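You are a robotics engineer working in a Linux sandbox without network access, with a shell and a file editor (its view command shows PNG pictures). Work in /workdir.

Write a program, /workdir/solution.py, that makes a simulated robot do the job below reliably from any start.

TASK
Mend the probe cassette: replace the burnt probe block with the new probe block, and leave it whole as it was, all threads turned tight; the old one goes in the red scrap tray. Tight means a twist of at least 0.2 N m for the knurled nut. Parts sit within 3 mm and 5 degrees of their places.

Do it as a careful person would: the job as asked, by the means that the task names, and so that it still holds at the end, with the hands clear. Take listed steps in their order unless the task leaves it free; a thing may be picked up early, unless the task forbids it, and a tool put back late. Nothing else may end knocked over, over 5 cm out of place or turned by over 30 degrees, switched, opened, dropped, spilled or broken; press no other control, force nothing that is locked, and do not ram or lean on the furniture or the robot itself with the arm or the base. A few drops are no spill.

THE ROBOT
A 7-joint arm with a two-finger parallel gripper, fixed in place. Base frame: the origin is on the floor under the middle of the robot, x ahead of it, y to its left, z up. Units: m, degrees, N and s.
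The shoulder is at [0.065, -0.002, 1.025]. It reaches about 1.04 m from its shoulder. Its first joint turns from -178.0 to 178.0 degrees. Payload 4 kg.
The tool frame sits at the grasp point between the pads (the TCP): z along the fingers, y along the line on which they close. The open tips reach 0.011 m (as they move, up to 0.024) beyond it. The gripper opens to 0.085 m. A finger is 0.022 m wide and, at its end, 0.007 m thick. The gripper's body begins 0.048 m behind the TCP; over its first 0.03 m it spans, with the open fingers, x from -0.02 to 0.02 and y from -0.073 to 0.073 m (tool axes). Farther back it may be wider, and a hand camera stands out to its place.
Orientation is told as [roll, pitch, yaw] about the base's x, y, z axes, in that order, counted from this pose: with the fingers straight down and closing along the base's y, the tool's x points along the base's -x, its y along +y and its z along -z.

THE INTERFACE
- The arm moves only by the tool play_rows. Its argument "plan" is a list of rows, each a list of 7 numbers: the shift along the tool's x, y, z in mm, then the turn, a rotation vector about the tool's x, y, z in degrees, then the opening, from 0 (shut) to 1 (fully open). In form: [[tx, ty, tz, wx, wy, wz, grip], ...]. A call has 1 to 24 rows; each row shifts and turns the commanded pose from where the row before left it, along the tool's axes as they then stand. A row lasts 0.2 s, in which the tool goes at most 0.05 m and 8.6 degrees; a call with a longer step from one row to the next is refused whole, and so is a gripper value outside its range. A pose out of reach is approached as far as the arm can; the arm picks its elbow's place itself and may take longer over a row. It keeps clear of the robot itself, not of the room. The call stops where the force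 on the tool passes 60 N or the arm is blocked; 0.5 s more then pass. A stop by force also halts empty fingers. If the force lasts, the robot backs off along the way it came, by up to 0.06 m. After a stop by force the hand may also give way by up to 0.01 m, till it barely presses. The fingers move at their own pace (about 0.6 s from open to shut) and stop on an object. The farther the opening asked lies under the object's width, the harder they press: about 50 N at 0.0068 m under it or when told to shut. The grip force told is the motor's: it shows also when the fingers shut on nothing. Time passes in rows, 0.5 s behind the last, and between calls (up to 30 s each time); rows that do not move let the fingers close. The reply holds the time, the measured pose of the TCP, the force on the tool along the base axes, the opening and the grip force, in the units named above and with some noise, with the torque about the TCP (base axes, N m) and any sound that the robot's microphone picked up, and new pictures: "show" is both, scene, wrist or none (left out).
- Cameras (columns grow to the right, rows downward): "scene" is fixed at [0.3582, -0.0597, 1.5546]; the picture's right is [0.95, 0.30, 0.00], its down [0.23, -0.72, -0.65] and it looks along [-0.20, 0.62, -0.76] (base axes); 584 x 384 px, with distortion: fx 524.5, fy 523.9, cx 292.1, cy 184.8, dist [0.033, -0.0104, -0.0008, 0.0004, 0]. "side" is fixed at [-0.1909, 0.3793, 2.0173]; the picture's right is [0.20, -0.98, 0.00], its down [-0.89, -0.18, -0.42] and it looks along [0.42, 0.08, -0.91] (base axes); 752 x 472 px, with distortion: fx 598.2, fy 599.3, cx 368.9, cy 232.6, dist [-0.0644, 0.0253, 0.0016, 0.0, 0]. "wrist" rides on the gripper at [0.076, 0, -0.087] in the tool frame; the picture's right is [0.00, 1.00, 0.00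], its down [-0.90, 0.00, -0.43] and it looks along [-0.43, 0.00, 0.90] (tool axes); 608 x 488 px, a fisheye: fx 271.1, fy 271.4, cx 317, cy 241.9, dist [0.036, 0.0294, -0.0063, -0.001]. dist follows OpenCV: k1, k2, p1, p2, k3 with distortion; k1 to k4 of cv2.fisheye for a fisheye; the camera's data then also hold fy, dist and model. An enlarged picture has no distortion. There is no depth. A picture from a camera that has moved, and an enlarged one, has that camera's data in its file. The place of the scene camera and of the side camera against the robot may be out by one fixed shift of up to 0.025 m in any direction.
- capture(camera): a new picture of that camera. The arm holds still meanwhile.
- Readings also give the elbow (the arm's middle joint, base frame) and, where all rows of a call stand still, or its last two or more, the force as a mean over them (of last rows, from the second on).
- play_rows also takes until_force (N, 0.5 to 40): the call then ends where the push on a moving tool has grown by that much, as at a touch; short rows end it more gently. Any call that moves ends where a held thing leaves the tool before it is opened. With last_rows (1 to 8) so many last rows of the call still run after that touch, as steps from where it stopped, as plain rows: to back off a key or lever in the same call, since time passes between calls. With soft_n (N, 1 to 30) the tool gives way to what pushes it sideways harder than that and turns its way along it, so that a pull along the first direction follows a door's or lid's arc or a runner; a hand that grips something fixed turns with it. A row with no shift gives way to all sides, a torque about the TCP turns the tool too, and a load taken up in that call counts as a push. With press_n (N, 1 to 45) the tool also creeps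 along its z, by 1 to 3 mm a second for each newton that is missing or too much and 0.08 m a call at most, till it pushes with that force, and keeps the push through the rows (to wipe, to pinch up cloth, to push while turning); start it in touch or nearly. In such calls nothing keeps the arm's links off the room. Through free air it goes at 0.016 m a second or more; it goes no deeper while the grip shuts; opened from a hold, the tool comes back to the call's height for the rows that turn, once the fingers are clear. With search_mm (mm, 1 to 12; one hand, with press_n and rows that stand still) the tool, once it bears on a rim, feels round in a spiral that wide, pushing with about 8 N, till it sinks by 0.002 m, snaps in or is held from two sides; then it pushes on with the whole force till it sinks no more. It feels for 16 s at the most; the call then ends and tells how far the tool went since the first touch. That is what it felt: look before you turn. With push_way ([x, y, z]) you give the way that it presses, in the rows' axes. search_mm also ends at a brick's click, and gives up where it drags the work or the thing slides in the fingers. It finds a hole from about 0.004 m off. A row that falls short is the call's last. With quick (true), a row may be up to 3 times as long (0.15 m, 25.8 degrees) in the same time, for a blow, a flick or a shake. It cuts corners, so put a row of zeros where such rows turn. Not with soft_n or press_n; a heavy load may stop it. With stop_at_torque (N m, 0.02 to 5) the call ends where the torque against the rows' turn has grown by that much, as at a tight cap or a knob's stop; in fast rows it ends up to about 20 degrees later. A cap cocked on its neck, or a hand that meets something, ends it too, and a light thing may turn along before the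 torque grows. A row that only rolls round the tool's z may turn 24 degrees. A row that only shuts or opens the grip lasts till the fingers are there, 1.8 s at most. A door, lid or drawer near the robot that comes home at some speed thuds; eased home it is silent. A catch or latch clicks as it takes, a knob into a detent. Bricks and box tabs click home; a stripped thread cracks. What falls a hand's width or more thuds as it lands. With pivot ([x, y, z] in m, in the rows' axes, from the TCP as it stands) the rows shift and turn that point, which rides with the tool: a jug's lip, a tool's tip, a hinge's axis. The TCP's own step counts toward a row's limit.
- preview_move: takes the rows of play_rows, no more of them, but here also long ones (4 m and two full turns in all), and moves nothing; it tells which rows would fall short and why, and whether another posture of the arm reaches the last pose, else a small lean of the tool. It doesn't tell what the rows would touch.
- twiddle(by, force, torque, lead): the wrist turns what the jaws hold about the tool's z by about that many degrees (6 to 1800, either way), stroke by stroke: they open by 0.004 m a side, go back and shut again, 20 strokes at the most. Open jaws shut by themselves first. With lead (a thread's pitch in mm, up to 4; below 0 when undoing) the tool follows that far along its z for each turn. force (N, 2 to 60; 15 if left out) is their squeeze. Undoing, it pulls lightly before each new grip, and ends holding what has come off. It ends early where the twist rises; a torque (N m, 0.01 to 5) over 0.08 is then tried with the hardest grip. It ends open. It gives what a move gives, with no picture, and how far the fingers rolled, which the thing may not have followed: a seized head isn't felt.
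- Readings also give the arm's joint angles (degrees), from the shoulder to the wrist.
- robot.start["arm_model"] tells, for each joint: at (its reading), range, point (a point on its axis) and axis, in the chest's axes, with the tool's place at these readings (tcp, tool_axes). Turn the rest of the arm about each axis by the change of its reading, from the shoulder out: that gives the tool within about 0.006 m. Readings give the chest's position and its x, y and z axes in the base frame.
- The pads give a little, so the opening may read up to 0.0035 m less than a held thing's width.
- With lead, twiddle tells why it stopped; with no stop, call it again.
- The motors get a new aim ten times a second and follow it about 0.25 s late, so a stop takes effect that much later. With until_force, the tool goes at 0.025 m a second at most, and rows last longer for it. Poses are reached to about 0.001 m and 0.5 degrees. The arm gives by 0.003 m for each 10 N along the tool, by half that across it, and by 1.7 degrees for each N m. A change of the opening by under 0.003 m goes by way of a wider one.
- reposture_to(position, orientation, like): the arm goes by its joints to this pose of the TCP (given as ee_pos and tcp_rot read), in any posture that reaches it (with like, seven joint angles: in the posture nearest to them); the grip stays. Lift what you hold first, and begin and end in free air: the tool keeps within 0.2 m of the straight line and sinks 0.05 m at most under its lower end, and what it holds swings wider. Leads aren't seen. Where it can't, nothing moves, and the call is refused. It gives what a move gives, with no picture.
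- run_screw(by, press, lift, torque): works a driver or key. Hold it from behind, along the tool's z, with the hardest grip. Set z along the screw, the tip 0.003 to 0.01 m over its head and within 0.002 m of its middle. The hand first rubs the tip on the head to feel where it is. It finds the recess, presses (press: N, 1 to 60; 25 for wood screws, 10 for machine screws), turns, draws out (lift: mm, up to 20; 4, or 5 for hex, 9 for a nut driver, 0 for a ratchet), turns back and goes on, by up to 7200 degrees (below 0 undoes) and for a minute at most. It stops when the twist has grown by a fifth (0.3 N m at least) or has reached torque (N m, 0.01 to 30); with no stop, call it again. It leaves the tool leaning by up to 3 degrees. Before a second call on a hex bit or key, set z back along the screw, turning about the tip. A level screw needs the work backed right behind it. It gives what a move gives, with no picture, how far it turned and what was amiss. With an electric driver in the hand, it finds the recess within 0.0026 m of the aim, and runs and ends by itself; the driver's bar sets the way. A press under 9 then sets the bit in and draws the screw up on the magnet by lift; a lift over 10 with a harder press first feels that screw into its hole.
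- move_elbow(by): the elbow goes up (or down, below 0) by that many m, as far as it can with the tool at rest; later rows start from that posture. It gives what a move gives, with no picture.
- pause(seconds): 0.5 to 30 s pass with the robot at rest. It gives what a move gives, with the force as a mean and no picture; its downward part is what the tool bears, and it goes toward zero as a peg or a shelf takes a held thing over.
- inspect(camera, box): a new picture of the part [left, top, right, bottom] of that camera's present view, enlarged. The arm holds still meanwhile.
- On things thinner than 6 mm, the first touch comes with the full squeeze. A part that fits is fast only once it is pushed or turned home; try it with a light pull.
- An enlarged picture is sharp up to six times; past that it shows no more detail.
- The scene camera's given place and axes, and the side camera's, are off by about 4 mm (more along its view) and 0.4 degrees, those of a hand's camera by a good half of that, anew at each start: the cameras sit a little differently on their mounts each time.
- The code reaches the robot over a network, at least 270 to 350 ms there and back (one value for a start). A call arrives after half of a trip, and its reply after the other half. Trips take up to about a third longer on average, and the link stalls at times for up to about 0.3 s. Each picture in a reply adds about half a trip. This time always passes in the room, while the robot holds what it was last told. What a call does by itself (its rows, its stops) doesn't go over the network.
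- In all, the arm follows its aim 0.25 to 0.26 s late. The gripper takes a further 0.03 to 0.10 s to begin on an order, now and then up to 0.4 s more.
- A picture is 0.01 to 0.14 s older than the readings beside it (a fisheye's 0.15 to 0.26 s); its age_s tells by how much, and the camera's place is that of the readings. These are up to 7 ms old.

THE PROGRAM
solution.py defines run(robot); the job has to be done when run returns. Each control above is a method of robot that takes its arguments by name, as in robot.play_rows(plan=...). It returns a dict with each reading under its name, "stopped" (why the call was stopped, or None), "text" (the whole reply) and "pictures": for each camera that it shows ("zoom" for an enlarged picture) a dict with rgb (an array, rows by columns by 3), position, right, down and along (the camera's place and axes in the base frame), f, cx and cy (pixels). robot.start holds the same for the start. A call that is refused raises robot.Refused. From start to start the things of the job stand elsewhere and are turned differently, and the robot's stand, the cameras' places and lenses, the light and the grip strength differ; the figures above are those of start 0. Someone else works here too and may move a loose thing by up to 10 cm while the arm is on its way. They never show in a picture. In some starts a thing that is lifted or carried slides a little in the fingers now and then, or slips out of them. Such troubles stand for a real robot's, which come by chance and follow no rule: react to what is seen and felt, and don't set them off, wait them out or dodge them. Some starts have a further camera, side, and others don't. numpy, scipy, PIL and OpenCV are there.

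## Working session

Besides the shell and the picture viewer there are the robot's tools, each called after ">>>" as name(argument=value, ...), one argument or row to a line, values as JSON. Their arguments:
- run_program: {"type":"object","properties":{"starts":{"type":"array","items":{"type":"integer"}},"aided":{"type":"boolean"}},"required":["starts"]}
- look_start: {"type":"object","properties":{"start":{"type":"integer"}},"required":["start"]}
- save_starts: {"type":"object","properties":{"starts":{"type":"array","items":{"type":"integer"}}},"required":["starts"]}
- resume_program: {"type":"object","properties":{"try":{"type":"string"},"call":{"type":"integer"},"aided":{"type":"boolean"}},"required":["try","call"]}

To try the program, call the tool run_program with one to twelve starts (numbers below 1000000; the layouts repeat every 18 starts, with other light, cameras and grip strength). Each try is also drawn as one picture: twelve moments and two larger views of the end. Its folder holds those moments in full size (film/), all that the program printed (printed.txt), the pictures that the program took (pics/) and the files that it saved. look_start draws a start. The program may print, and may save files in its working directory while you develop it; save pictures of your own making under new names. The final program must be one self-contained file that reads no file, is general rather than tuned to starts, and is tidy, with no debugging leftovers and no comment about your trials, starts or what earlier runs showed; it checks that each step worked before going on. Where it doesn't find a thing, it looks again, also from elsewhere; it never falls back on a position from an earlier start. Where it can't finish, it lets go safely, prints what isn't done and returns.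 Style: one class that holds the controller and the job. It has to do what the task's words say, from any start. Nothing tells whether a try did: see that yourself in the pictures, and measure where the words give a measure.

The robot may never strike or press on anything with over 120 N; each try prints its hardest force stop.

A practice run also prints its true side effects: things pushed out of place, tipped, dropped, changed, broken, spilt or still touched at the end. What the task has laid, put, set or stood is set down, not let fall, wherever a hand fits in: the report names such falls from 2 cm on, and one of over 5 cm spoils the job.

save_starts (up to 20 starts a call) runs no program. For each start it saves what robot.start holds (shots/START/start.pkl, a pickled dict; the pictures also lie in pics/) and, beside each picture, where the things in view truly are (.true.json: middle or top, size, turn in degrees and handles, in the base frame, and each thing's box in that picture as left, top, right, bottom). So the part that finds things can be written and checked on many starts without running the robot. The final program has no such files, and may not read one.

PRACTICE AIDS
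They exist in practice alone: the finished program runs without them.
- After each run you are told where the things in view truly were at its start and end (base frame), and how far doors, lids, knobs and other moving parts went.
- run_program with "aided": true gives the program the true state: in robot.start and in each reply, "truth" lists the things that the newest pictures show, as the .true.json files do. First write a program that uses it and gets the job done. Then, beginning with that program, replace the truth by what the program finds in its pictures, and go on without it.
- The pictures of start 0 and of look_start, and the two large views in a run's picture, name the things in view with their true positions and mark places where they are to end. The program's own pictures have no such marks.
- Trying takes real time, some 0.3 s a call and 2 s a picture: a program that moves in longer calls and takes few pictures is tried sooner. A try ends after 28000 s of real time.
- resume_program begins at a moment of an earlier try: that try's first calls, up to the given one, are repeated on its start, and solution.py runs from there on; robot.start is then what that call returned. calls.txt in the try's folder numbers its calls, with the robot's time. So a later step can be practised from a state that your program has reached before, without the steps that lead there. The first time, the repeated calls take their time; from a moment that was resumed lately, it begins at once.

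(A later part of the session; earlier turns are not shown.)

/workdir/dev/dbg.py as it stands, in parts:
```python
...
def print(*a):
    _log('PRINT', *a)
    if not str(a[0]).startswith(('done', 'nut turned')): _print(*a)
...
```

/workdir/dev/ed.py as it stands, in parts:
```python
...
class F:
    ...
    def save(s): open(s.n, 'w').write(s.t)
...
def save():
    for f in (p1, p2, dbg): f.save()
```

>>> run_program(
  starts=[132,133,134,135,136,137,138,139,140,141,142,143],
)

```text
start 132: the program ran to its end; ended at 1077 s after 520 calls; force stops 0; side effects: none; picture: runs/045_start132/film.png
truly, at the start (base frame, m): probe block middle [0.277, 0.554, 0.775], turned -45.0 degrees; probe block middle [0.328, 0.503, 0.775], turned -45.0 degrees; new probe block middle [0.348, 0.663, 0.761], turned 114.0 degrees; retainer plate middle [0.303, 0.529, 0.782], turned -45.0 degrees; guide plate middle [0.303, 0.529, 0.793], turned -45.0 degrees; knurled nut middle [0.25, 0.581, 0.799], turned -45.0 degrees; knurled nut middle [0.355, 0.477, 0.799], turned -45.0 degrees; burnt probe block middle [0.303, 0.529, 0.775], turned -45.0 degrees; red scrap tray top [0.515, 0.444, 0.744], turned -45.0 degrees
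truly, at the end (base frame, m): probe block middle [0.277, 0.554, 0.775], turned -45.0 degrees; probe block middle [0.328, 0.504, 0.775], turned -45.0 degrees; new probe block middle [0.303, 0.529, 0.775], turned 135.0 degrees; retainer plate middle [0.304, 0.529, 0.782], turned -45.0 degrees; guide plate middle [0.303, 0.529, 0.793], turned -45.0 degrees; knurled nut middle [0.25, 0.581, 0.799], turned 57.0 degrees; knurled nut middle [0.355, 0.477, 0.799], turned -94.0 degrees; burnt probe block middle [0.516, 0.445, 0.765], turned -134.0 degrees; red scrap tray top [0.515, 0.444, 0.744], turned -45.0 degrees; scrap tray middle [0.515, 0.444, 0.752], turned -45.0 degrees; leaflet middle [0.517, 0.748, 0.873], turned -52.0 degrees; power relay middle [0.745, 0.2, 0.757], turned -55.0 degrees; power relay middle [0.794, 0.25, 0.757], turned -50.0 degrees; relay kit tray middle [0.829, 0.221, 0.746], turned -45.0 degrees; relay guard middle [0.88, 0.272, 0.76], turned -43.0 degrees
done: find the cassette, the new block and the tray
the knurled nut slipped out of the fingers
done: take the first nut off
done: take the second nut off
done: take the guide plate off
done: take the retainer plate off
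done: tell the burnt block
done: put the burnt block in the tray
done: seat the new block
done: put the retainer plate back
done: put the guide plate back
nut turned to 0.44 N m
done: tighten the first nut
nut turned to 0.41 N m
done: tighten the second nut
done: check the whole

start 133: the program ran to its end; ended at 1068 s after 526 calls; force stops 0; side effects: none; picture: runs/045_start133/film.png
truly, at the start (base frame, m): probe block middle [0.348, 0.554, 0.775], turned -45.0 degrees; probe block middle [0.399, 0.503, 0.775], turned -45.0 degrees; new probe block middle [0.333, 0.481, 0.761], turned 141.0 degrees; retainer plate middle [0.373, 0.529, 0.782], turned -45.0 degrees; guide plate middle [0.373, 0.529, 0.793], turned -45.0 degrees; knurled nut middle [0.321, 0.581, 0.799], turned -45.0 degrees; knurled nut middle [0.426, 0.477, 0.799], turned -45.0 degrees; burnt probe block middle [0.373, 0.529, 0.775], turned -45.0 degrees; red scrap tray top [0.585, 0.444, 0.744], turned -45.0 degrees
truly, at the end (base frame, m): probe block middle [0.348, 0.555, 0.775], turned -45.0 degrees; probe block middle [0.399, 0.504, 0.775], turned -45.0 degrees; new probe block middle [0.373, 0.53, 0.775], turned 135.0 degrees; retainer plate middle [0.373, 0.53, 0.782], turned -45.0 degrees; guide plate middle [0.373, 0.529, 0.793], turned -45.0 degrees; knurled nut middle [0.321, 0.581, 0.799], turned 176.0 degrees; knurled nut middle [0.426, 0.477, 0.799], turned 28.0 degrees; burnt probe block middle [0.588, 0.445, 0.765], turned -135.0 degrees; red scrap tray top [0.585, 0.444, 0.744], turned -45.0 degrees; scrap tray middle [0.585, 0.444, 0.752], turned -45.0 degrees; leaflet middle [0.58, 0.724, 0.873], turned -51.0 degrees; power relay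 middle [0.815, 0.2, 0.757], turned -55.0 degrees; power relay middle [0.865, 0.25, 0.757], turned -50.0 degrees; relay kit tray middle [0.9, 0.221, 0.746], turned -45.0 degrees; relay guard middle [0.951, 0.272, 0.76], turned -43.0 degrees
done: find the cassette, the new block and the tray
done: take the first nut off
done: take the second nut off
done: take the guide plate off
done: take the retainer plate off
done: tell the burnt block
done: put the burnt block in the tray
done: seat the new block
done: put the retainer plate back
done: put the guide plate back
nut turned to 0.36 N m
done: tighten the first nut
nut turned to 0.38 N m
done: tighten the second nut
done: check the whole

start 134: the program ran to its end; ended at 1008 s after 503 calls; force stops 0; side effects: none; picture: runs/045_start134/film.png
truly, at the start (base frame, m): probe block middle [0.488, 0.296, 0.775], turned -90.0 degrees; probe block middle [0.488, 0.224, 0.775], turned -90.0 degrees; new probe block middle [0.443, 0.413, 0.761], turned -52.0 degrees; retainer plate middle [0.488, 0.26, 0.782], turned -90.0 degrees; guide plate middle [0.488, 0.26, 0.793], turned -90.0 degrees; knurled nut middle [0.488, 0.334, 0.799], turned -90.0 degrees; knurled nut middle [0.488, 0.186, 0.799], turned -90.0 degrees; burnt probe block middle [0.488, 0.26, 0.775], turned -90.0 degrees; red scrap tray top [0.578, 0.05, 0.744], turned -90.0 degrees; scrap tray middle [0.578, 0.05, 0.752], turned -90.0 degrees; power relay middle [0.568, -0.285, 0.757], turned -100.0 degrees; power relay middle [0.638, -0.285, 0.757], turned -95.0 degrees; relay kit tray middle [0.643, -0.33, 0.746], turned -90.0 degrees; relay guard middle [0.715, -0.33, 0.76], turned -88.0 degrees
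truly, at the end (base frame, m): probe block middle [0.488, 0.296, 0.775], turned -90.0 degrees; probe block middle [0.488, 0.224, 0.775], turned -90.0 degrees; new probe block middle [0.488, 0.26, 0.775], turned -91.0 degrees; retainer plate middle [0.488, 0.26, 0.782], turned -90.0 degrees; guide plate middle [0.487, 0.26, 0.793], turned -90.0 degrees; knurled nut middle [0.488, 0.334, 0.799], turned -22.0 degrees; knurled nut middle [0.488, 0.186, 0.799], turned 16.0 degrees; burnt probe block middle [0.58, 0.051, 0.765], turned 180.0 degrees; red scrap tray top [0.578, 0.05, 0.744], turned -90.0 degrees; scrap tray middle [0.578, 0.05, 0.752], turned -90.0 degrees; leaflet middle [0.79, 0.266, 0.873], turned -97.0 degrees; power relay middle [0.568, -0.285, 0.757], turned -100.0 degrees; power relay middle [0.638, -0.285, 0.757], turned -95.0 degrees; relay kit tray middle [0.643, -0.33, 0.746], turned -90.0 degrees; relay guard middle [0.715, -0.33, 0.76], turned -88.0 degrees
done: find the cassette, the new block and the tray
done: take the first nut off
done: take the second nut off
done: take the guide plate off
done: take the retainer plate off
done: tell the burnt block
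done: put the burnt block in the tray
done: seat the new block
done: put the retainer plate back
done: put the guide plate back
nut turned to 0.36 N m
done: tighten the first nut
nut turned to 0.36 N m
done: tighten the second nut
done: check the whole

start 135: the program ran to its end; ended at 1092 s after 503 calls; force stops 0; side effects: none; picture: runs/045_start135/film.png
truly, at the start (base frame, m): probe block middle [0.348, 0.625, 0.775], turned -45.0 degrees; probe block middle [0.399, 0.574, 0.775], turned -45.0 degrees; new probe block middle [0.235, 0.549, 0.761], turned -95.0 degrees; retainer plate middle [0.373, 0.6, 0.782], turned -45.0 degrees; guide plate middle [0.373, 0.6, 0.793], turned -45.0 degrees; knurled nut middle [0.321, 0.652, 0.799], turned -45.0 degrees; knurled nut middle [0.426, 0.547, 0.799], turned -45.0 degrees; burnt probe block middle [0.373, 0.6, 0.775], turned -45.0 degrees; red scrap tray top [0.585, 0.515, 0.744], turned -45.0 degrees
truly, at the end (base frame, m): probe block middle [0.348, 0.625, 0.775], turned -45.0 degrees; probe block middle [0.399, 0.574, 0.775], turned -45.0 degrees; new probe block middle [0.373, 0.599, 0.775], turned -45.0 degrees; retainer plate middle [0.374, 0.598, 0.782], turned -45.0 degrees; guide plate middle [0.374, 0.599, 0.793], turned -45.0 degrees; knurled nut middle [0.321, 0.652, 0.799], turned 174.0 degrees; knurled nut middle [0.426, 0.547, 0.799], turned 24.0 degrees; burnt probe block middle [0.573, 0.501, 0.765], turned -135.0 degrees; red scrap tray top [0.585, 0.515, 0.744], turned -45.0 degrees; scrap tray middle [0.585, 0.515, 0.752], turned -45.0 degrees; leaflet middle [0.581, 0.804, 0.873], turned -52.0 degrees; power relay middle [0.815, 0.271, 0.757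], turned -55.0 degrees; power relay middle [0.865, 0.32, 0.757], turned -50.0 degrees; relay kit tray middle [0.9, 0.292, 0.746], turned -45.0 degrees; relay guard middle [0.951, 0.343, 0.76], turned -43.0 degrees
done: find the cassette, the new block and the tray
done: take the first nut off
done: take the second nut off
done: take the guide plate off
done: take the retainer plate off
done: tell the burnt block
done: put the burnt block in the tray
done: seat the new block
done: put the retainer plate back
done: put the guide plate back
nut turned to 0.36 N m
done: tighten the first nut
nut turned to 0.39 N m
done: tighten the second nut
done: check the whole

start 136: the program ran to its end; ended at 1086 s after 527 calls; force stops 0; side effects: none; picture: runs/045_start136/film.png
truly, at the start (base frame, m): probe block middle [0.206, 0.554, 0.775], turned -45.0 degrees; probe block middle [0.257, 0.503, 0.775], turned -45.0 degrees; new probe block middle [0.295, 0.646, 0.761], turned -165.0 degrees; retainer plate middle [0.232, 0.529, 0.782], turned -45.0 degrees; guide plate middle [0.232, 0.529, 0.793], turned -45.0 degrees; knurled nut middle [0.18, 0.581, 0.799], turned -45.0 degrees; knurled nut middle [0.284, 0.477, 0.799], turned -45.0 degrees; burnt probe block middle [0.232, 0.529, 0.775], turned -45.0 degrees; red scrap tray top [0.444, 0.444, 0.744], turned -45.0 degrees; power relay middle [0.674, 0.2, 0.757], turned -55.0 degrees; scrap tray middle [0.444, 0.444, 0.752], turned -45.0 degrees; power relay middle [0.723, 0.25, 0.757], turned -50.0 degrees; relay kit tray middle [0.759, 0.221, 0.746], turned -45.0 degrees
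truly, at the end (base frame, m): probe block middle [0.206, 0.554, 0.775], turned -45.0 degrees; probe block middle [0.257, 0.503, 0.775], turned -45.0 degrees; new probe block middle [0.232, 0.529, 0.775], turned -45.0 degrees; retainer plate middle [0.231, 0.53, 0.782], turned -45.0 degrees; guide plate middle [0.232, 0.53, 0.793], turned -45.0 degrees; knurled nut middle [0.18, 0.581, 0.799], turned 144.0 degrees; knurled nut middle [0.284, 0.477, 0.799], turned 56.0 degrees; burnt probe block middle [0.446, 0.444, 0.765], turned -135.0 degrees; red scrap tray top [0.444, 0.444, 0.744], turned -45.0 degrees; scrap tray middle [0.444, 0.444, 0.752], turned -45.0 degrees; leaflet middle [0.444, 0.733, 0.873], turned -41.0 degrees; power relay middle [0.674, 0.2, 0.757], turned -55.0 degrees; power relay middle [0.723, 0.25, 0.757], turned -50.0 degrees; relay kit tray middle [0.759, 0.221, 0.746], turned -45.0 degrees; relay guard middle [0.81, 0.272, 0.76], turned -43.0 degrees
done: find the cassette, the new block and the tray
done: take the first nut off
done: take the second nut off
done: take the guide plate off
done: take the retainer plate off
done: tell the burnt block
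done: put the burnt block in the tray
done: seat the new block
done: put the retainer plate back
done: put the guide plate back
nut turned to 0.38 N m
done: tighten the first nut
nut turned to 0.40 N m
done: tighten the second nut
done: check the whole

start 137: the program ran to its end; ended at 1055 s after 533 calls; force stops 0; side effects: none; picture: runs/045_start137/film.png
truly, at the start (base frame, m): probe block middle [0.488, 0.096, 0.775], turned -90.0 degrees; probe block middle [0.488, 0.024, 0.775], turned -90.0 degrees; new probe block middle [0.628, 0.099, 0.761], turned -76.0 degrees; retainer plate middle [0.488, 0.06, 0.782], turned -90.0 degrees; guide plate middle [0.488, 0.06, 0.793], turned -90.0 degrees; knurled nut middle [0.488, 0.134, 0.799], turned -90.0 degrees; knurled nut middle [0.488, -0.014, 0.799], turned -90.0 degrees; burnt probe block middle [0.488, 0.06, 0.775], turned -90.0 degrees; red scrap tray top [0.578, -0.15, 0.744], turned -90.0 degrees; power relay middle [0.568, -0.485, 0.757], turned -100.0 degrees
truly, at the end (base frame, m): probe block middle [0.488, 0.096, 0.775], turned -90.0 degrees; probe block middle [0.488, 0.024, 0.775], turned -90.0 degrees; new probe block middle [0.488, 0.06, 0.775], turned 90.0 degrees; retainer plate middle [0.487, 0.061, 0.782], turned -90.0 degrees; guide plate middle [0.489, 0.06, 0.793], turned -90.0 degrees; knurled nut middle [0.488, 0.134, 0.799], turned 9.0 degrees; knurled nut middle [0.488, -0.014, 0.799], turned 10.0 degrees; burnt probe block middle [0.58, -0.152, 0.765], turned 150.0 degrees; red scrap tray top [0.578, -0.15, 0.744], turned -90.0 degrees; scrap tray middle [0.578, -0.15, 0.752], turned -90.0 degrees; leaflet middle [0.804, 0.061, 0.873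], turned -96.0 degrees; power relay middle [0.568, -0.485, 0.757], turned -100.0 degrees; power relay middle [0.638, -0.485, 0.757], turned -95.0 degrees; relay kit tray middle [0.643, -0.53, 0.746], turned -90.0 degrees; relay guard middle [0.715, -0.53, 0.76], turned -88.0 degrees
done: find the cassette, the new block and the tray
done: take the first nut off
done: take the second nut off
done: take the guide plate off
done: take the retainer plate off
done: tell the burnt block
done: put the burnt block in the tray
done: seat the new block
done: put the retainer plate back
done: put the guide plate back
nut turned to 0.42 N m
done: tighten the first nut
nut turned to 0.40 N m
done: tighten the second nut
done: check the whole

start 138: the program ran to its end; ended at 1074 s after 509 calls; force stops 0; side effects: none; picture: runs/045_start138/film.png
truly, at the start (base frame, m): probe block middle [0.419, 0.554, 0.775], turned -45.0 degrees; probe block middle [0.47, 0.503, 0.775], turned -45.0 degrees; new probe block middle [0.26, 0.614, 0.761], turned -36.0 degrees; retainer plate middle [0.444, 0.529, 0.782], turned -45.0 degrees; guide plate middle [0.444, 0.529, 0.793], turned -45.0 degrees; knurled nut middle [0.392, 0.581, 0.799], turned -45.0 degrees; knurled nut middle [0.496, 0.477, 0.799], turned -45.0 degrees; burnt probe block middle [0.444, 0.529, 0.775], turned -45.0 degrees; red scrap tray top [0.656, 0.444, 0.744], turned -45.0 degrees
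truly, at the end (base frame, m): probe block middle [0.419, 0.554, 0.775], turned -45.0 degrees; probe block middle [0.47, 0.503, 0.775], turned -45.0 degrees; new probe block middle [0.444, 0.529, 0.775], turned -45.0 degrees; retainer plate middle [0.444, 0.529, 0.782], turned -45.0 degrees; guide plate middle [0.444, 0.529, 0.793], turned -45.0 degrees; knurled nut middle [0.392, 0.581, 0.799], turned 88.0 degrees; knurled nut middle [0.496, 0.477, 0.799], turned 146.0 degrees; burnt probe block middle [0.656, 0.444, 0.765], turned 75.0 degrees; red scrap tray top [0.656, 0.444, 0.744], turned -45.0 degrees; scrap tray middle [0.656, 0.444, 0.752], turned -45.0 degrees; leaflet middle [0.634, 0.719, 0.873], turned -47.0 degrees; power relay middle [0.886, 0.2, 0.757], turned -55.0 degrees; power relay middle [0.936, 0.25, 0.757], turned -50.0 degrees; relay kit tray middle [0.971, 0.221, 0.746], turned -45.0 degrees; relay guard middle [1.022, 0.272, 0.76], turned -43.0 degrees
done: find the cassette, the new block and the tray
done: take the first nut off
the knurled nut slipped out of the fingers
done: take the second nut off
done: take the guide plate off
done: take the retainer plate off
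done: tell the burnt block
done: put the burnt block in the tray
done: seat the new block
done: put the retainer plate back
done: put the guide plate back
nut turned to 0.37 N m
done: tighten the first nut
nut turned to 0.39 N m
done: tighten the second nut
done: check the whole

start 139: the program ran to its end; ended at 1046 s after 518 calls; force stops 0; side effects: none; picture: runs/045_start139/film.png
truly, at the start (base frame, m): probe block middle [0.488, 0.246, 0.775], turned -90.0 degrees; probe block middle [0.488, 0.174, 0.775], turned -90.0 degrees; new probe block middle [0.41, 0.466, 0.761], turned 13.0 degrees; retainer plate middle [0.488, 0.21, 0.782], turned -90.0 degrees; guide plate middle [0.488, 0.21, 0.793], turned -90.0 degrees; knurled nut middle [0.488, 0.284, 0.799], turned -90.0 degrees; knurled nut middle [0.488, 0.136, 0.799], turned -90.0 degrees; burnt probe block middle [0.488, 0.21, 0.775], turned -90.0 degrees; red scrap tray top [0.578, 0.0, 0.744], turned -90.0 degrees
truly, at the end (base frame, m): probe block middle [0.488, 0.246, 0.775], turned -90.0 degrees; probe block middle [0.488, 0.174, 0.775], turned -90.0 degrees; new probe block middle [0.488, 0.21, 0.775], turned 90.0 degrees; retainer plate middle [0.488, 0.21, 0.782], turned -90.0 degrees; guide plate middle [0.487, 0.211, 0.793], turned -90.0 degrees; knurled nut middle [0.488, 0.284, 0.799], turned 98.0 degrees; knurled nut middle [0.488, 0.136, 0.799], turned 133.0 degrees; burnt probe block middle [0.579, 0.001, 0.765], turned -180.0 degrees; red scrap tray top [0.578, 0.0, 0.744], turned -90.0 degrees; scrap tray middle [0.578, 0.0, 0.752], turned -90.0 degrees; leaflet middle [0.823, 0.21, 0.873], turned -98.0 degrees; power relay middle [0.568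, -0.335, 0.757], turned -100.0 degrees; power relay middle [0.638, -0.335, 0.757], turned -95.0 degrees; relay kit tray middle [0.643, -0.38, 0.746], turned -90.0 degrees; relay guard middle [0.715, -0.38, 0.76], turned -88.0 degrees
done: find the cassette, the new block and the tray
done: take the first nut off
done: take the second nut off
done: take the guide plate off
the retainer plate slipped out of the fingers
done: take the retainer plate off
done: tell the burnt block
done: put the burnt block in the tray
done: seat the new block
done: put the retainer plate back
done: put the guide plate back
nut turned to 0.37 N m
done: tighten the first nut
nut turned to 0.36 N m
done: tighten the second nut
done: check the whole

start 140: the program ran to its end; ended at 1085 s after 499 calls; force stops 0; side effects: none; picture: runs/045_start140/film.png
truly, at the start (base frame, m): probe block middle [0.277, 0.625, 0.775], turned -45.0 degrees; probe block middle [0.328, 0.574, 0.775], turned -45.0 degrees; new probe block middle [0.401, 0.453, 0.761], turned 131.0 degrees; retainer plate middle [0.303, 0.6, 0.782], turned -45.0 degrees; guide plate middle [0.303, 0.6, 0.793], turned -45.0 degrees; knurled nut middle [0.25, 0.652, 0.799], turned -45.0 degrees; knurled nut middle [0.355, 0.547, 0.799], turned -45.0 degrees; burnt probe block middle [0.303, 0.6, 0.775], turned -45.0 degrees; red scrap tray top [0.515, 0.515, 0.744], turned -45.0 degrees; scrap tray middle [0.515, 0.515, 0.752], turned -45.0 degrees
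truly, at the end (base frame, m): probe block middle [0.277, 0.625, 0.775], turned -45.0 degrees; probe block middle [0.328, 0.574, 0.775], turned -45.0 degrees; new probe block middle [0.302, 0.6, 0.775], turned 135.0 degrees; retainer plate middle [0.302, 0.6, 0.782], turned -45.0 degrees; guide plate middle [0.303, 0.599, 0.793], turned -45.0 degrees; knurled nut middle [0.25, 0.652, 0.799], turned 58.0 degrees; knurled nut middle [0.355, 0.547, 0.799], turned 176.0 degrees; burnt probe block middle [0.516, 0.516, 0.765], turned -135.0 degrees; red scrap tray top [0.515, 0.515, 0.744], turned -45.0 degrees; scrap tray middle [0.515, 0.515, 0.752], turned -45.0 degrees; leaflet middle [0.538, 0.831, 0.873], turned -49.0 degrees; power relay middle [0.745, 0.271, 0.757], turned -55.0 degrees; power relay middle [0.794, 0.32, 0.757], turned -50.0 degrees; relay kit tray middle [0.829, 0.292, 0.746], turned -45.0 degrees; relay guard middle [0.88, 0.343, 0.76], turned -43.0 degrees
done: find the cassette, the new block and the tray
done: take the first nut off
done: take the second nut off
done: take the guide plate off
done: take the retainer plate off
done: tell the burnt block
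done: put the burnt block in the tray
done: seat the new block
done: put the retainer plate back
done: put the guide plate back
nut turned to 0.38 N m
done: tighten the first nut
nut turned to 0.39 N m
done: tighten the second nut
done: check the whole

start 141: the program ran to its end; ended at 1106 s after 495 calls; force stops 0; side effects: none; picture: runs/045_start141/film.png
truly, at the start (base frame, m): probe block middle [0.313, 0.59, 0.775], turned -45.0 degrees; probe block middle [0.363, 0.539, 0.775], turned -45.0 degrees; new probe block middle [0.234, 0.559, 0.761], turned 180.0 degrees; retainer plate middle [0.338, 0.564, 0.782], turned -45.0 degrees; guide plate middle [0.338, 0.564, 0.793], turned -45.0 degrees; knurled nut middle [0.286, 0.617, 0.799], turned -45.0 degrees; knurled nut middle [0.39, 0.512, 0.799], turned -45.0 degrees; burnt probe block middle [0.338, 0.564, 0.775], turned -45.0 degrees; red scrap tray top [0.55, 0.479, 0.744], turned -45.0 degrees
truly, at the end (base frame, m): probe block middle [0.312, 0.59, 0.775], turned -45.0 degrees; probe block middle [0.363, 0.539, 0.775], turned -45.0 degrees; new probe block middle [0.338, 0.565, 0.775], turned -45.0 degrees; retainer plate middle [0.338, 0.565, 0.782], turned -45.0 degrees; guide plate middle [0.338, 0.564, 0.793], turned -45.0 degrees; knurled nut middle [0.286, 0.617, 0.799], turned 174.0 degrees; knurled nut middle [0.39, 0.512, 0.799], turned 31.0 degrees; burnt probe block middle [0.551, 0.481, 0.765], turned -135.0 degrees; red scrap tray top [0.55, 0.479, 0.744], turned -45.0 degrees; scrap tray middle [0.55, 0.479, 0.752], turned -45.0 degrees; leaflet middle [0.573, 0.812, 0.873], turned -41.0 degrees; power relay middle [0.78, 0.235, 0.757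], turned -55.0 degrees; power relay middle [0.829, 0.285, 0.757], turned -50.0 degrees; relay kit tray middle [0.865, 0.257, 0.746], turned -45.0 degrees; relay guard middle [0.916, 0.308, 0.76], turned -43.0 degrees
done: find the cassette, the new block and the tray
done: take the first nut off
done: take the second nut off
done: take the guide plate off
done: take the retainer plate off
done: tell the burnt block
done: put the burnt block in the tray
done: seat the new block
done: put the retainer plate back
done: put the guide plate back
nut turned to 0.36 N m
done: tighten the first nut
nut turned to 0.40 N m
done: tighten the second nut
done: check the whole

start 142: the program ran to its end; ended at 1136 s after 560 calls; force stops 0; side effects: none; picture: runs/045_start142/film.png
truly, at the start (base frame, m): probe block middle [0.313, 0.59, 0.775], turned -45.0 degrees; probe block middle [0.363, 0.539, 0.775], turned -45.0 degrees; new probe block middle [0.211, 0.762, 0.761], turned -50.0 degrees; retainer plate middle [0.338, 0.564, 0.782], turned -45.0 degrees; guide plate middle [0.338, 0.564, 0.793], turned -45.0 degrees; knurled nut middle [0.286, 0.617, 0.799], turned -45.0 degrees; knurled nut middle [0.39, 0.512, 0.799], turned -45.0 degrees; burnt probe block middle [0.338, 0.564, 0.775], turned -45.0 degrees; red scrap tray top [0.55, 0.479, 0.744], turned -45.0 degrees
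truly, at the end (base frame, m): probe block middle [0.313, 0.59, 0.775], turned -45.0 degrees; probe block middle [0.364, 0.539, 0.775], turned -45.0 degrees; new probe block middle [0.338, 0.564, 0.775], turned -45.0 degrees; retainer plate middle [0.339, 0.564, 0.782], turned -46.0 degrees; guide plate middle [0.339, 0.564, 0.793], turned -45.0 degrees; knurled nut middle [0.286, 0.617, 0.799], turned 172.0 degrees; knurled nut middle [0.39, 0.512, 0.799], turned 150.0 degrees; burnt probe block middle [0.552, 0.48, 0.765], turned -135.0 degrees; red scrap tray top [0.55, 0.479, 0.744], turned -45.0 degrees; scrap tray middle [0.55, 0.479, 0.752], turned -45.0 degrees; leaflet middle [0.536, 0.774, 0.873], turned -46.0 degrees; power relay middle [0.78, 0.235, 0.757], turned -55.0 degrees; power relay middle [0.829, 0.285, 0.757], turned -50.0 degrees; relay kit tray middle [0.865, 0.257, 0.746], turned -45.0 degrees; relay guard middle [0.916, 0.308, 0.76], turned -43.0 degrees
done: find the cassette, the new block and the tray
done: take the first nut off
done: take the second nut off
done: take the guide plate off
done: take the retainer plate off
done: tell the burnt block
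done: put the burnt block in the tray
done: seat the new block
done: put the retainer plate back
done: put the guide plate back
nut turned to 0.37 N m
done: tighten the first nut
nut turned to 0.37 N m
done: tighten the second nut
done: check the whole

start 143: the program ran to its end; ended at 1205 s after 574 calls; force stops 0; side effects: none; picture: runs/045_start143/film.png
truly, at the start (base frame, m): probe block middle [0.277, 0.625, 0.775], turned -45.0 degrees; probe block middle [0.328, 0.574, 0.775], turned -45.0 degrees; new probe block middle [0.073, 0.544, 0.761], turned 106.0 degrees; retainer plate middle [0.303, 0.6, 0.782], turned -45.0 degrees; guide plate middle [0.303, 0.6, 0.793], turned -45.0 degrees; knurled nut middle [0.25, 0.652, 0.799], turned -45.0 degrees; knurled nut middle [0.355, 0.547, 0.799], turned -45.0 degrees; burnt probe block middle [0.303, 0.6, 0.775], turned -45.0 degrees; red scrap tray top [0.515, 0.515, 0.744], turned -45.0 degrees; scrap tray middle [0.515, 0.515, 0.752], turned -45.0 degrees
truly, at the end (base frame, m): probe block middle [0.277, 0.625, 0.775], turned -45.0 degrees; probe block middle [0.328, 0.574, 0.775], turned -45.0 degrees; new probe block middle [0.302, 0.6, 0.775], turned 135.0 degrees; retainer plate middle [0.302, 0.599, 0.782], turned -45.0 degrees; guide plate middle [0.302, 0.599, 0.793], turned -45.0 degrees; knurled nut middle [0.25, 0.652, 0.799], turned 57.0 degrees; knurled nut middle [0.355, 0.547, 0.799], turned 147.0 degrees; burnt probe block middle [0.517, 0.517, 0.765], turned -135.0 degrees; red scrap tray top [0.515, 0.515, 0.744], turned -45.0 degrees; scrap tray middle [0.515, 0.515, 0.752], turned -45.0 degrees; leaflet middle [0.513, 0.812, 0.873], turned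 -52.0 degrees; power relay middle [0.745, 0.271, 0.757], turned -55.0 degrees; power relay middle [0.794, 0.32, 0.757], turned -50.0 degrees; relay kit tray middle [0.829, 0.292, 0.746], turned -45.0 degrees; relay guard middle [0.88, 0.343, 0.76], turned -43.0 degrees
done: find the cassette, the new block and the tray
the knurled nut slipped out of the fingers
done: take the first nut off
done: take the second nut off
done: take the guide plate off
done: take the retainer plate off
done: tell the burnt block
done: put the burnt block in the tray
the new probe block slipped out of the fingers
done: seat the new block
done: put the retainer plate back
done: put the guide plate back
nut turned to 0.41 N m
done: tighten the first nut
nut turned to 0.42 N m
done: tighten the second nut
done: check the whole
```

View /workdir/runs/045_start143/film.png

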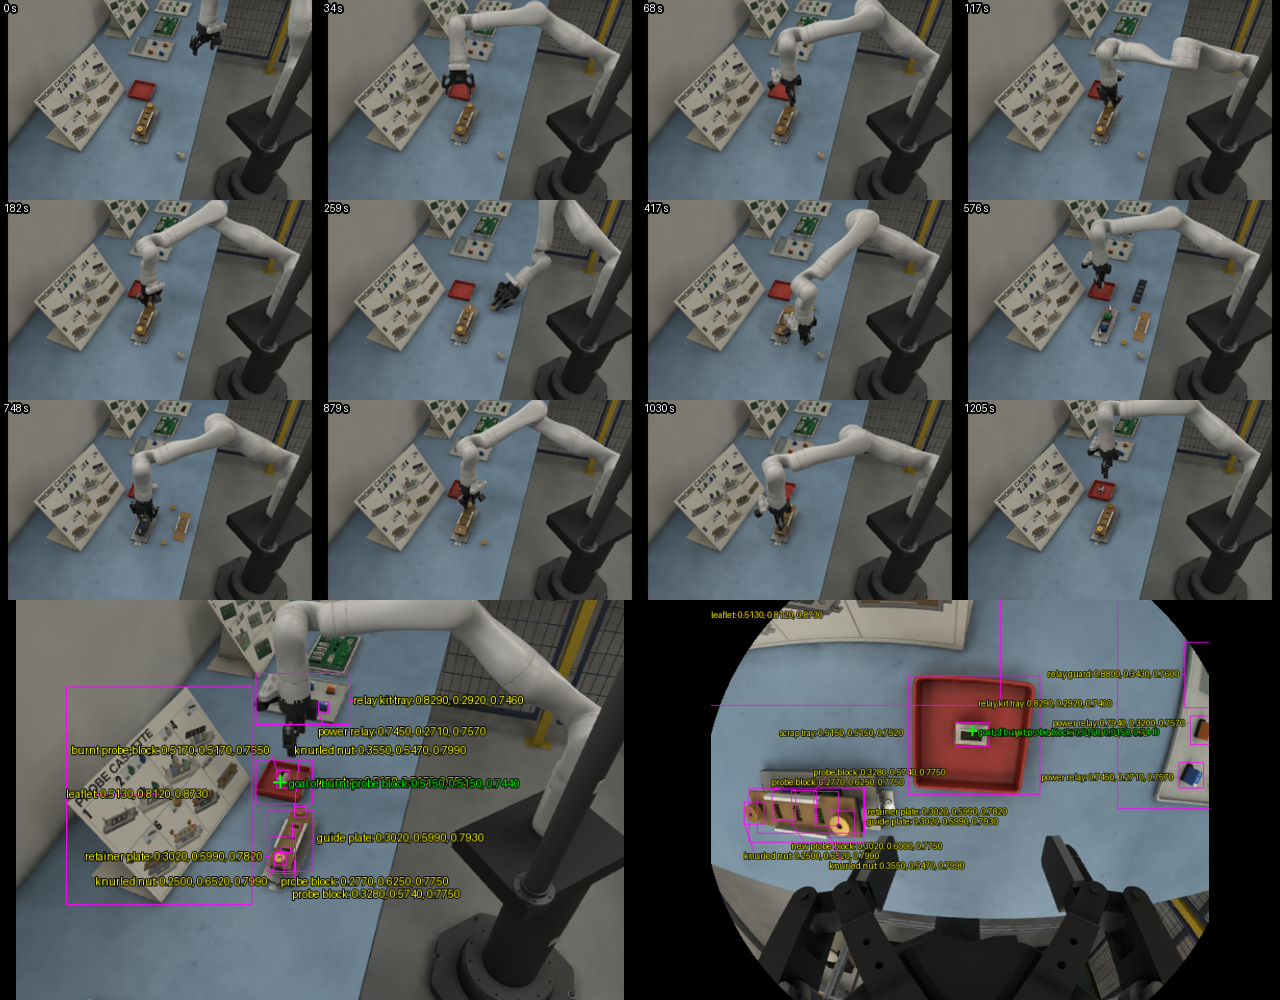

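```bash
cd /workdir; ls runs/045_start143 runs/045_start143/film; python - <<'E'
import glob, re
from PIL import Image
ims=[]
for d in sorted(glob.glob('runs/045_*')):
    ps=sorted(glob.glob(d+'/pics/*.png'))
    # last wrist pictures: the final check
    print(d,len(ps),[p.split('/')[-1] for p in ps[-10:]])
E
```

```text
runs/045_start143:
calls.txt
film
film.png
pics
printed.txt
solution.py

runs/045_start143/film:
00_0s.png
01_34s.png
02_68s.png
03_117s.png
04_182s.png
05_259s.png
06_417s.png
07_576s.png
08_748s.png
09_879s.png
10_1030s.png
11_1205s.png
runs/045_start132 97 ['509_zoom.png', '560_zoom.png', '563_zoom.png', '564_zoom.png', '565_zoom.png', '569_wrist.png', '570_zoom.png', '573_zoom.png', '574_wrist.png', '575_zoom.png']
runs/045_start133 89 ['515_zoom.png', '568_zoom.png', '571_zoom.png', '572_zoom.png', '573_zoom.png', '576_wrist.png', '577_zoom.png', '580_zoom.png', '581_wrist.png', '582_zoom.png']
runs/045_start134 89 ['477_zoom.png', '540_zoom.png', '543_zoom.png', '544_zoom.png', '545_zoom.png', '548_wrist.png', '549_zoom.png', '552_zoom.png', '553_wrist.png', '554_zoom.png']
runs/045_start135 90 ['493_zoom.png', '544_zoom.png', '547_zoom.png', '548_zoom.png', '549_zoom.png', '552_wrist.png', '553_zoom.png', '556_zoom.png', '557_wrist.png', '558_zoom.png']
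runs/045_start136 90 ['502_zoom.png', '565_zoom.png', '568_zoom.png', '569_zoom.png', '570_zoom.png', '574_wrist.png', '575_zoom.png', '578_zoom.png', '579_wrist.png', '580_zoom.png']
runs/045_start137 89 ['515_zoom.png', '569_zoom.png', '573_zoom.png', '574_zoom.png', '575_zoom.png', '578_wrist.png', '581_zoom.png', '584_zoom.png', '585_wrist.png', '586_zoom.png']
runs/045_start138 91 ['493_zoom.png', '546_zoom.png', '549_zoom.png', '550_zoom.png', '551_zoom.png', '554_wrist.png', '557_zoom.png', '560_zoom.png', '561_wrist.png', '562_zoom.png']
runs/045_start139 92 ['491_zoom.png', '554_zoom.png', '557_zoom.png', '558_zoom.png', '559_zoom.png', '562_wrist.png', '565_zoom.png', '568_zoom.png', '569_wrist.png', '570_zoom.png']
runs/045_start140 89 ['490_zoom.png', '539_zoom.png', '542_zoom.png', '543_zoom.png', '544_zoom.png', '547_wrist.png', '548_zoom.png', '551_zoom.png', '552_wrist.png', '553_zoom.png']
runs/045_start141 89 ['482_zoom.png', '535_zoom.png', '539_zoom.png', '540_zoom.png', '541_zoom.png', '544_wrist.png', '545_zoom.png', '548_zoom.png', '549_wrist.png', '550_zoom.png']
runs/045_start142 96 ['534_zoom.png', '598_zoom.png', '601_zoom.png', '602_zoom.png', '603_zoom.png', '606_wrist.png', '609_zoom.png', '612_zoom.png', '613_wrist.png', '614_zoom.png']
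runs/045_start143 106 ['566_zoom.png', '615_zoom.png', '618_zoom.png', '619_zoom.png', '620_zoom.png', '623_wrist.png', '624_zoom.png', '627_zoom.png', '628_wrist.png', '629_zoom.png']
```

```bash
cd /workdir; python - <<'E'
import glob
from PIL import Image, ImageDraw
W=Image.new('RGB',(6*250,4*250))
for i,d in enumerate(sorted(glob.glob('runs/045_*'))):
    ps=sorted(glob.glob(d+'/pics/*.png'))
    for k,p in enumerate((ps[-8],ps[-1])):
        im=Image.open(p).convert('RGB').resize((250,250)); ImageDraw.Draw(im).text((4,4),d[-3:],fill=(0,255,0))
        W.paste(im,((i%3*2+k)*250,i//3*250))
W.save('/tmp/end045.png')
E
cmp solution.py runs/045_start143/solution.py && echo same
python - <<'E'
import ast,re
src=open('/workdir/solution.py').read(); t=ast.parse(src)
names=[n.name for n in ast.walk(t) if isinstance(n,(ast.FunctionDef,ast.ClassDef))]
names+=[x.id for n in t.body if isinstance(n,ast.Assign) for tg in n.targets for x in ast.walk(tg) if isinstance(x,ast.Name)]
print('unused:',[n for n in set(names) if len(re.findall(r'\b'+n+r'\b',src))<2])
print('classes:',[n.name for n in ast.walk(t) if isinstance(n,ast.ClassDef)])
print(re.findall(r'open\(|pickle|truth|imwrite|sleep',src))
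print([l.strip() for l in src.split('\n') if '#' in l])
E
```

```text
same
unused: ['__init__', 'run']
classes: ['Mender']
[]
['# ---------------------------------------------------------------- poses', '# ---------------------------------------------------------------- models', "# The cassette's frame lies on the bench under its middle, x along its length.", "# The hand, in the tool's frame.", '# ---------------------------------------------------------------- pictures', '# ---------------------------------------------------------------- the things of the job', '# How far a fit may shift a part (mm) and turn it (degrees).', '# ------------------------------------------------------------ the job', '# ------------------------------------------------------------ moving', '# ------------------------------------------------------------ seeing', '# ------------------------------------------------------------ the chart of the bench', '# ------------------------------------------------------------ planning', '# ------------------------------------------------------------ handling', '# ------------------------------------------------------------ threads']
```

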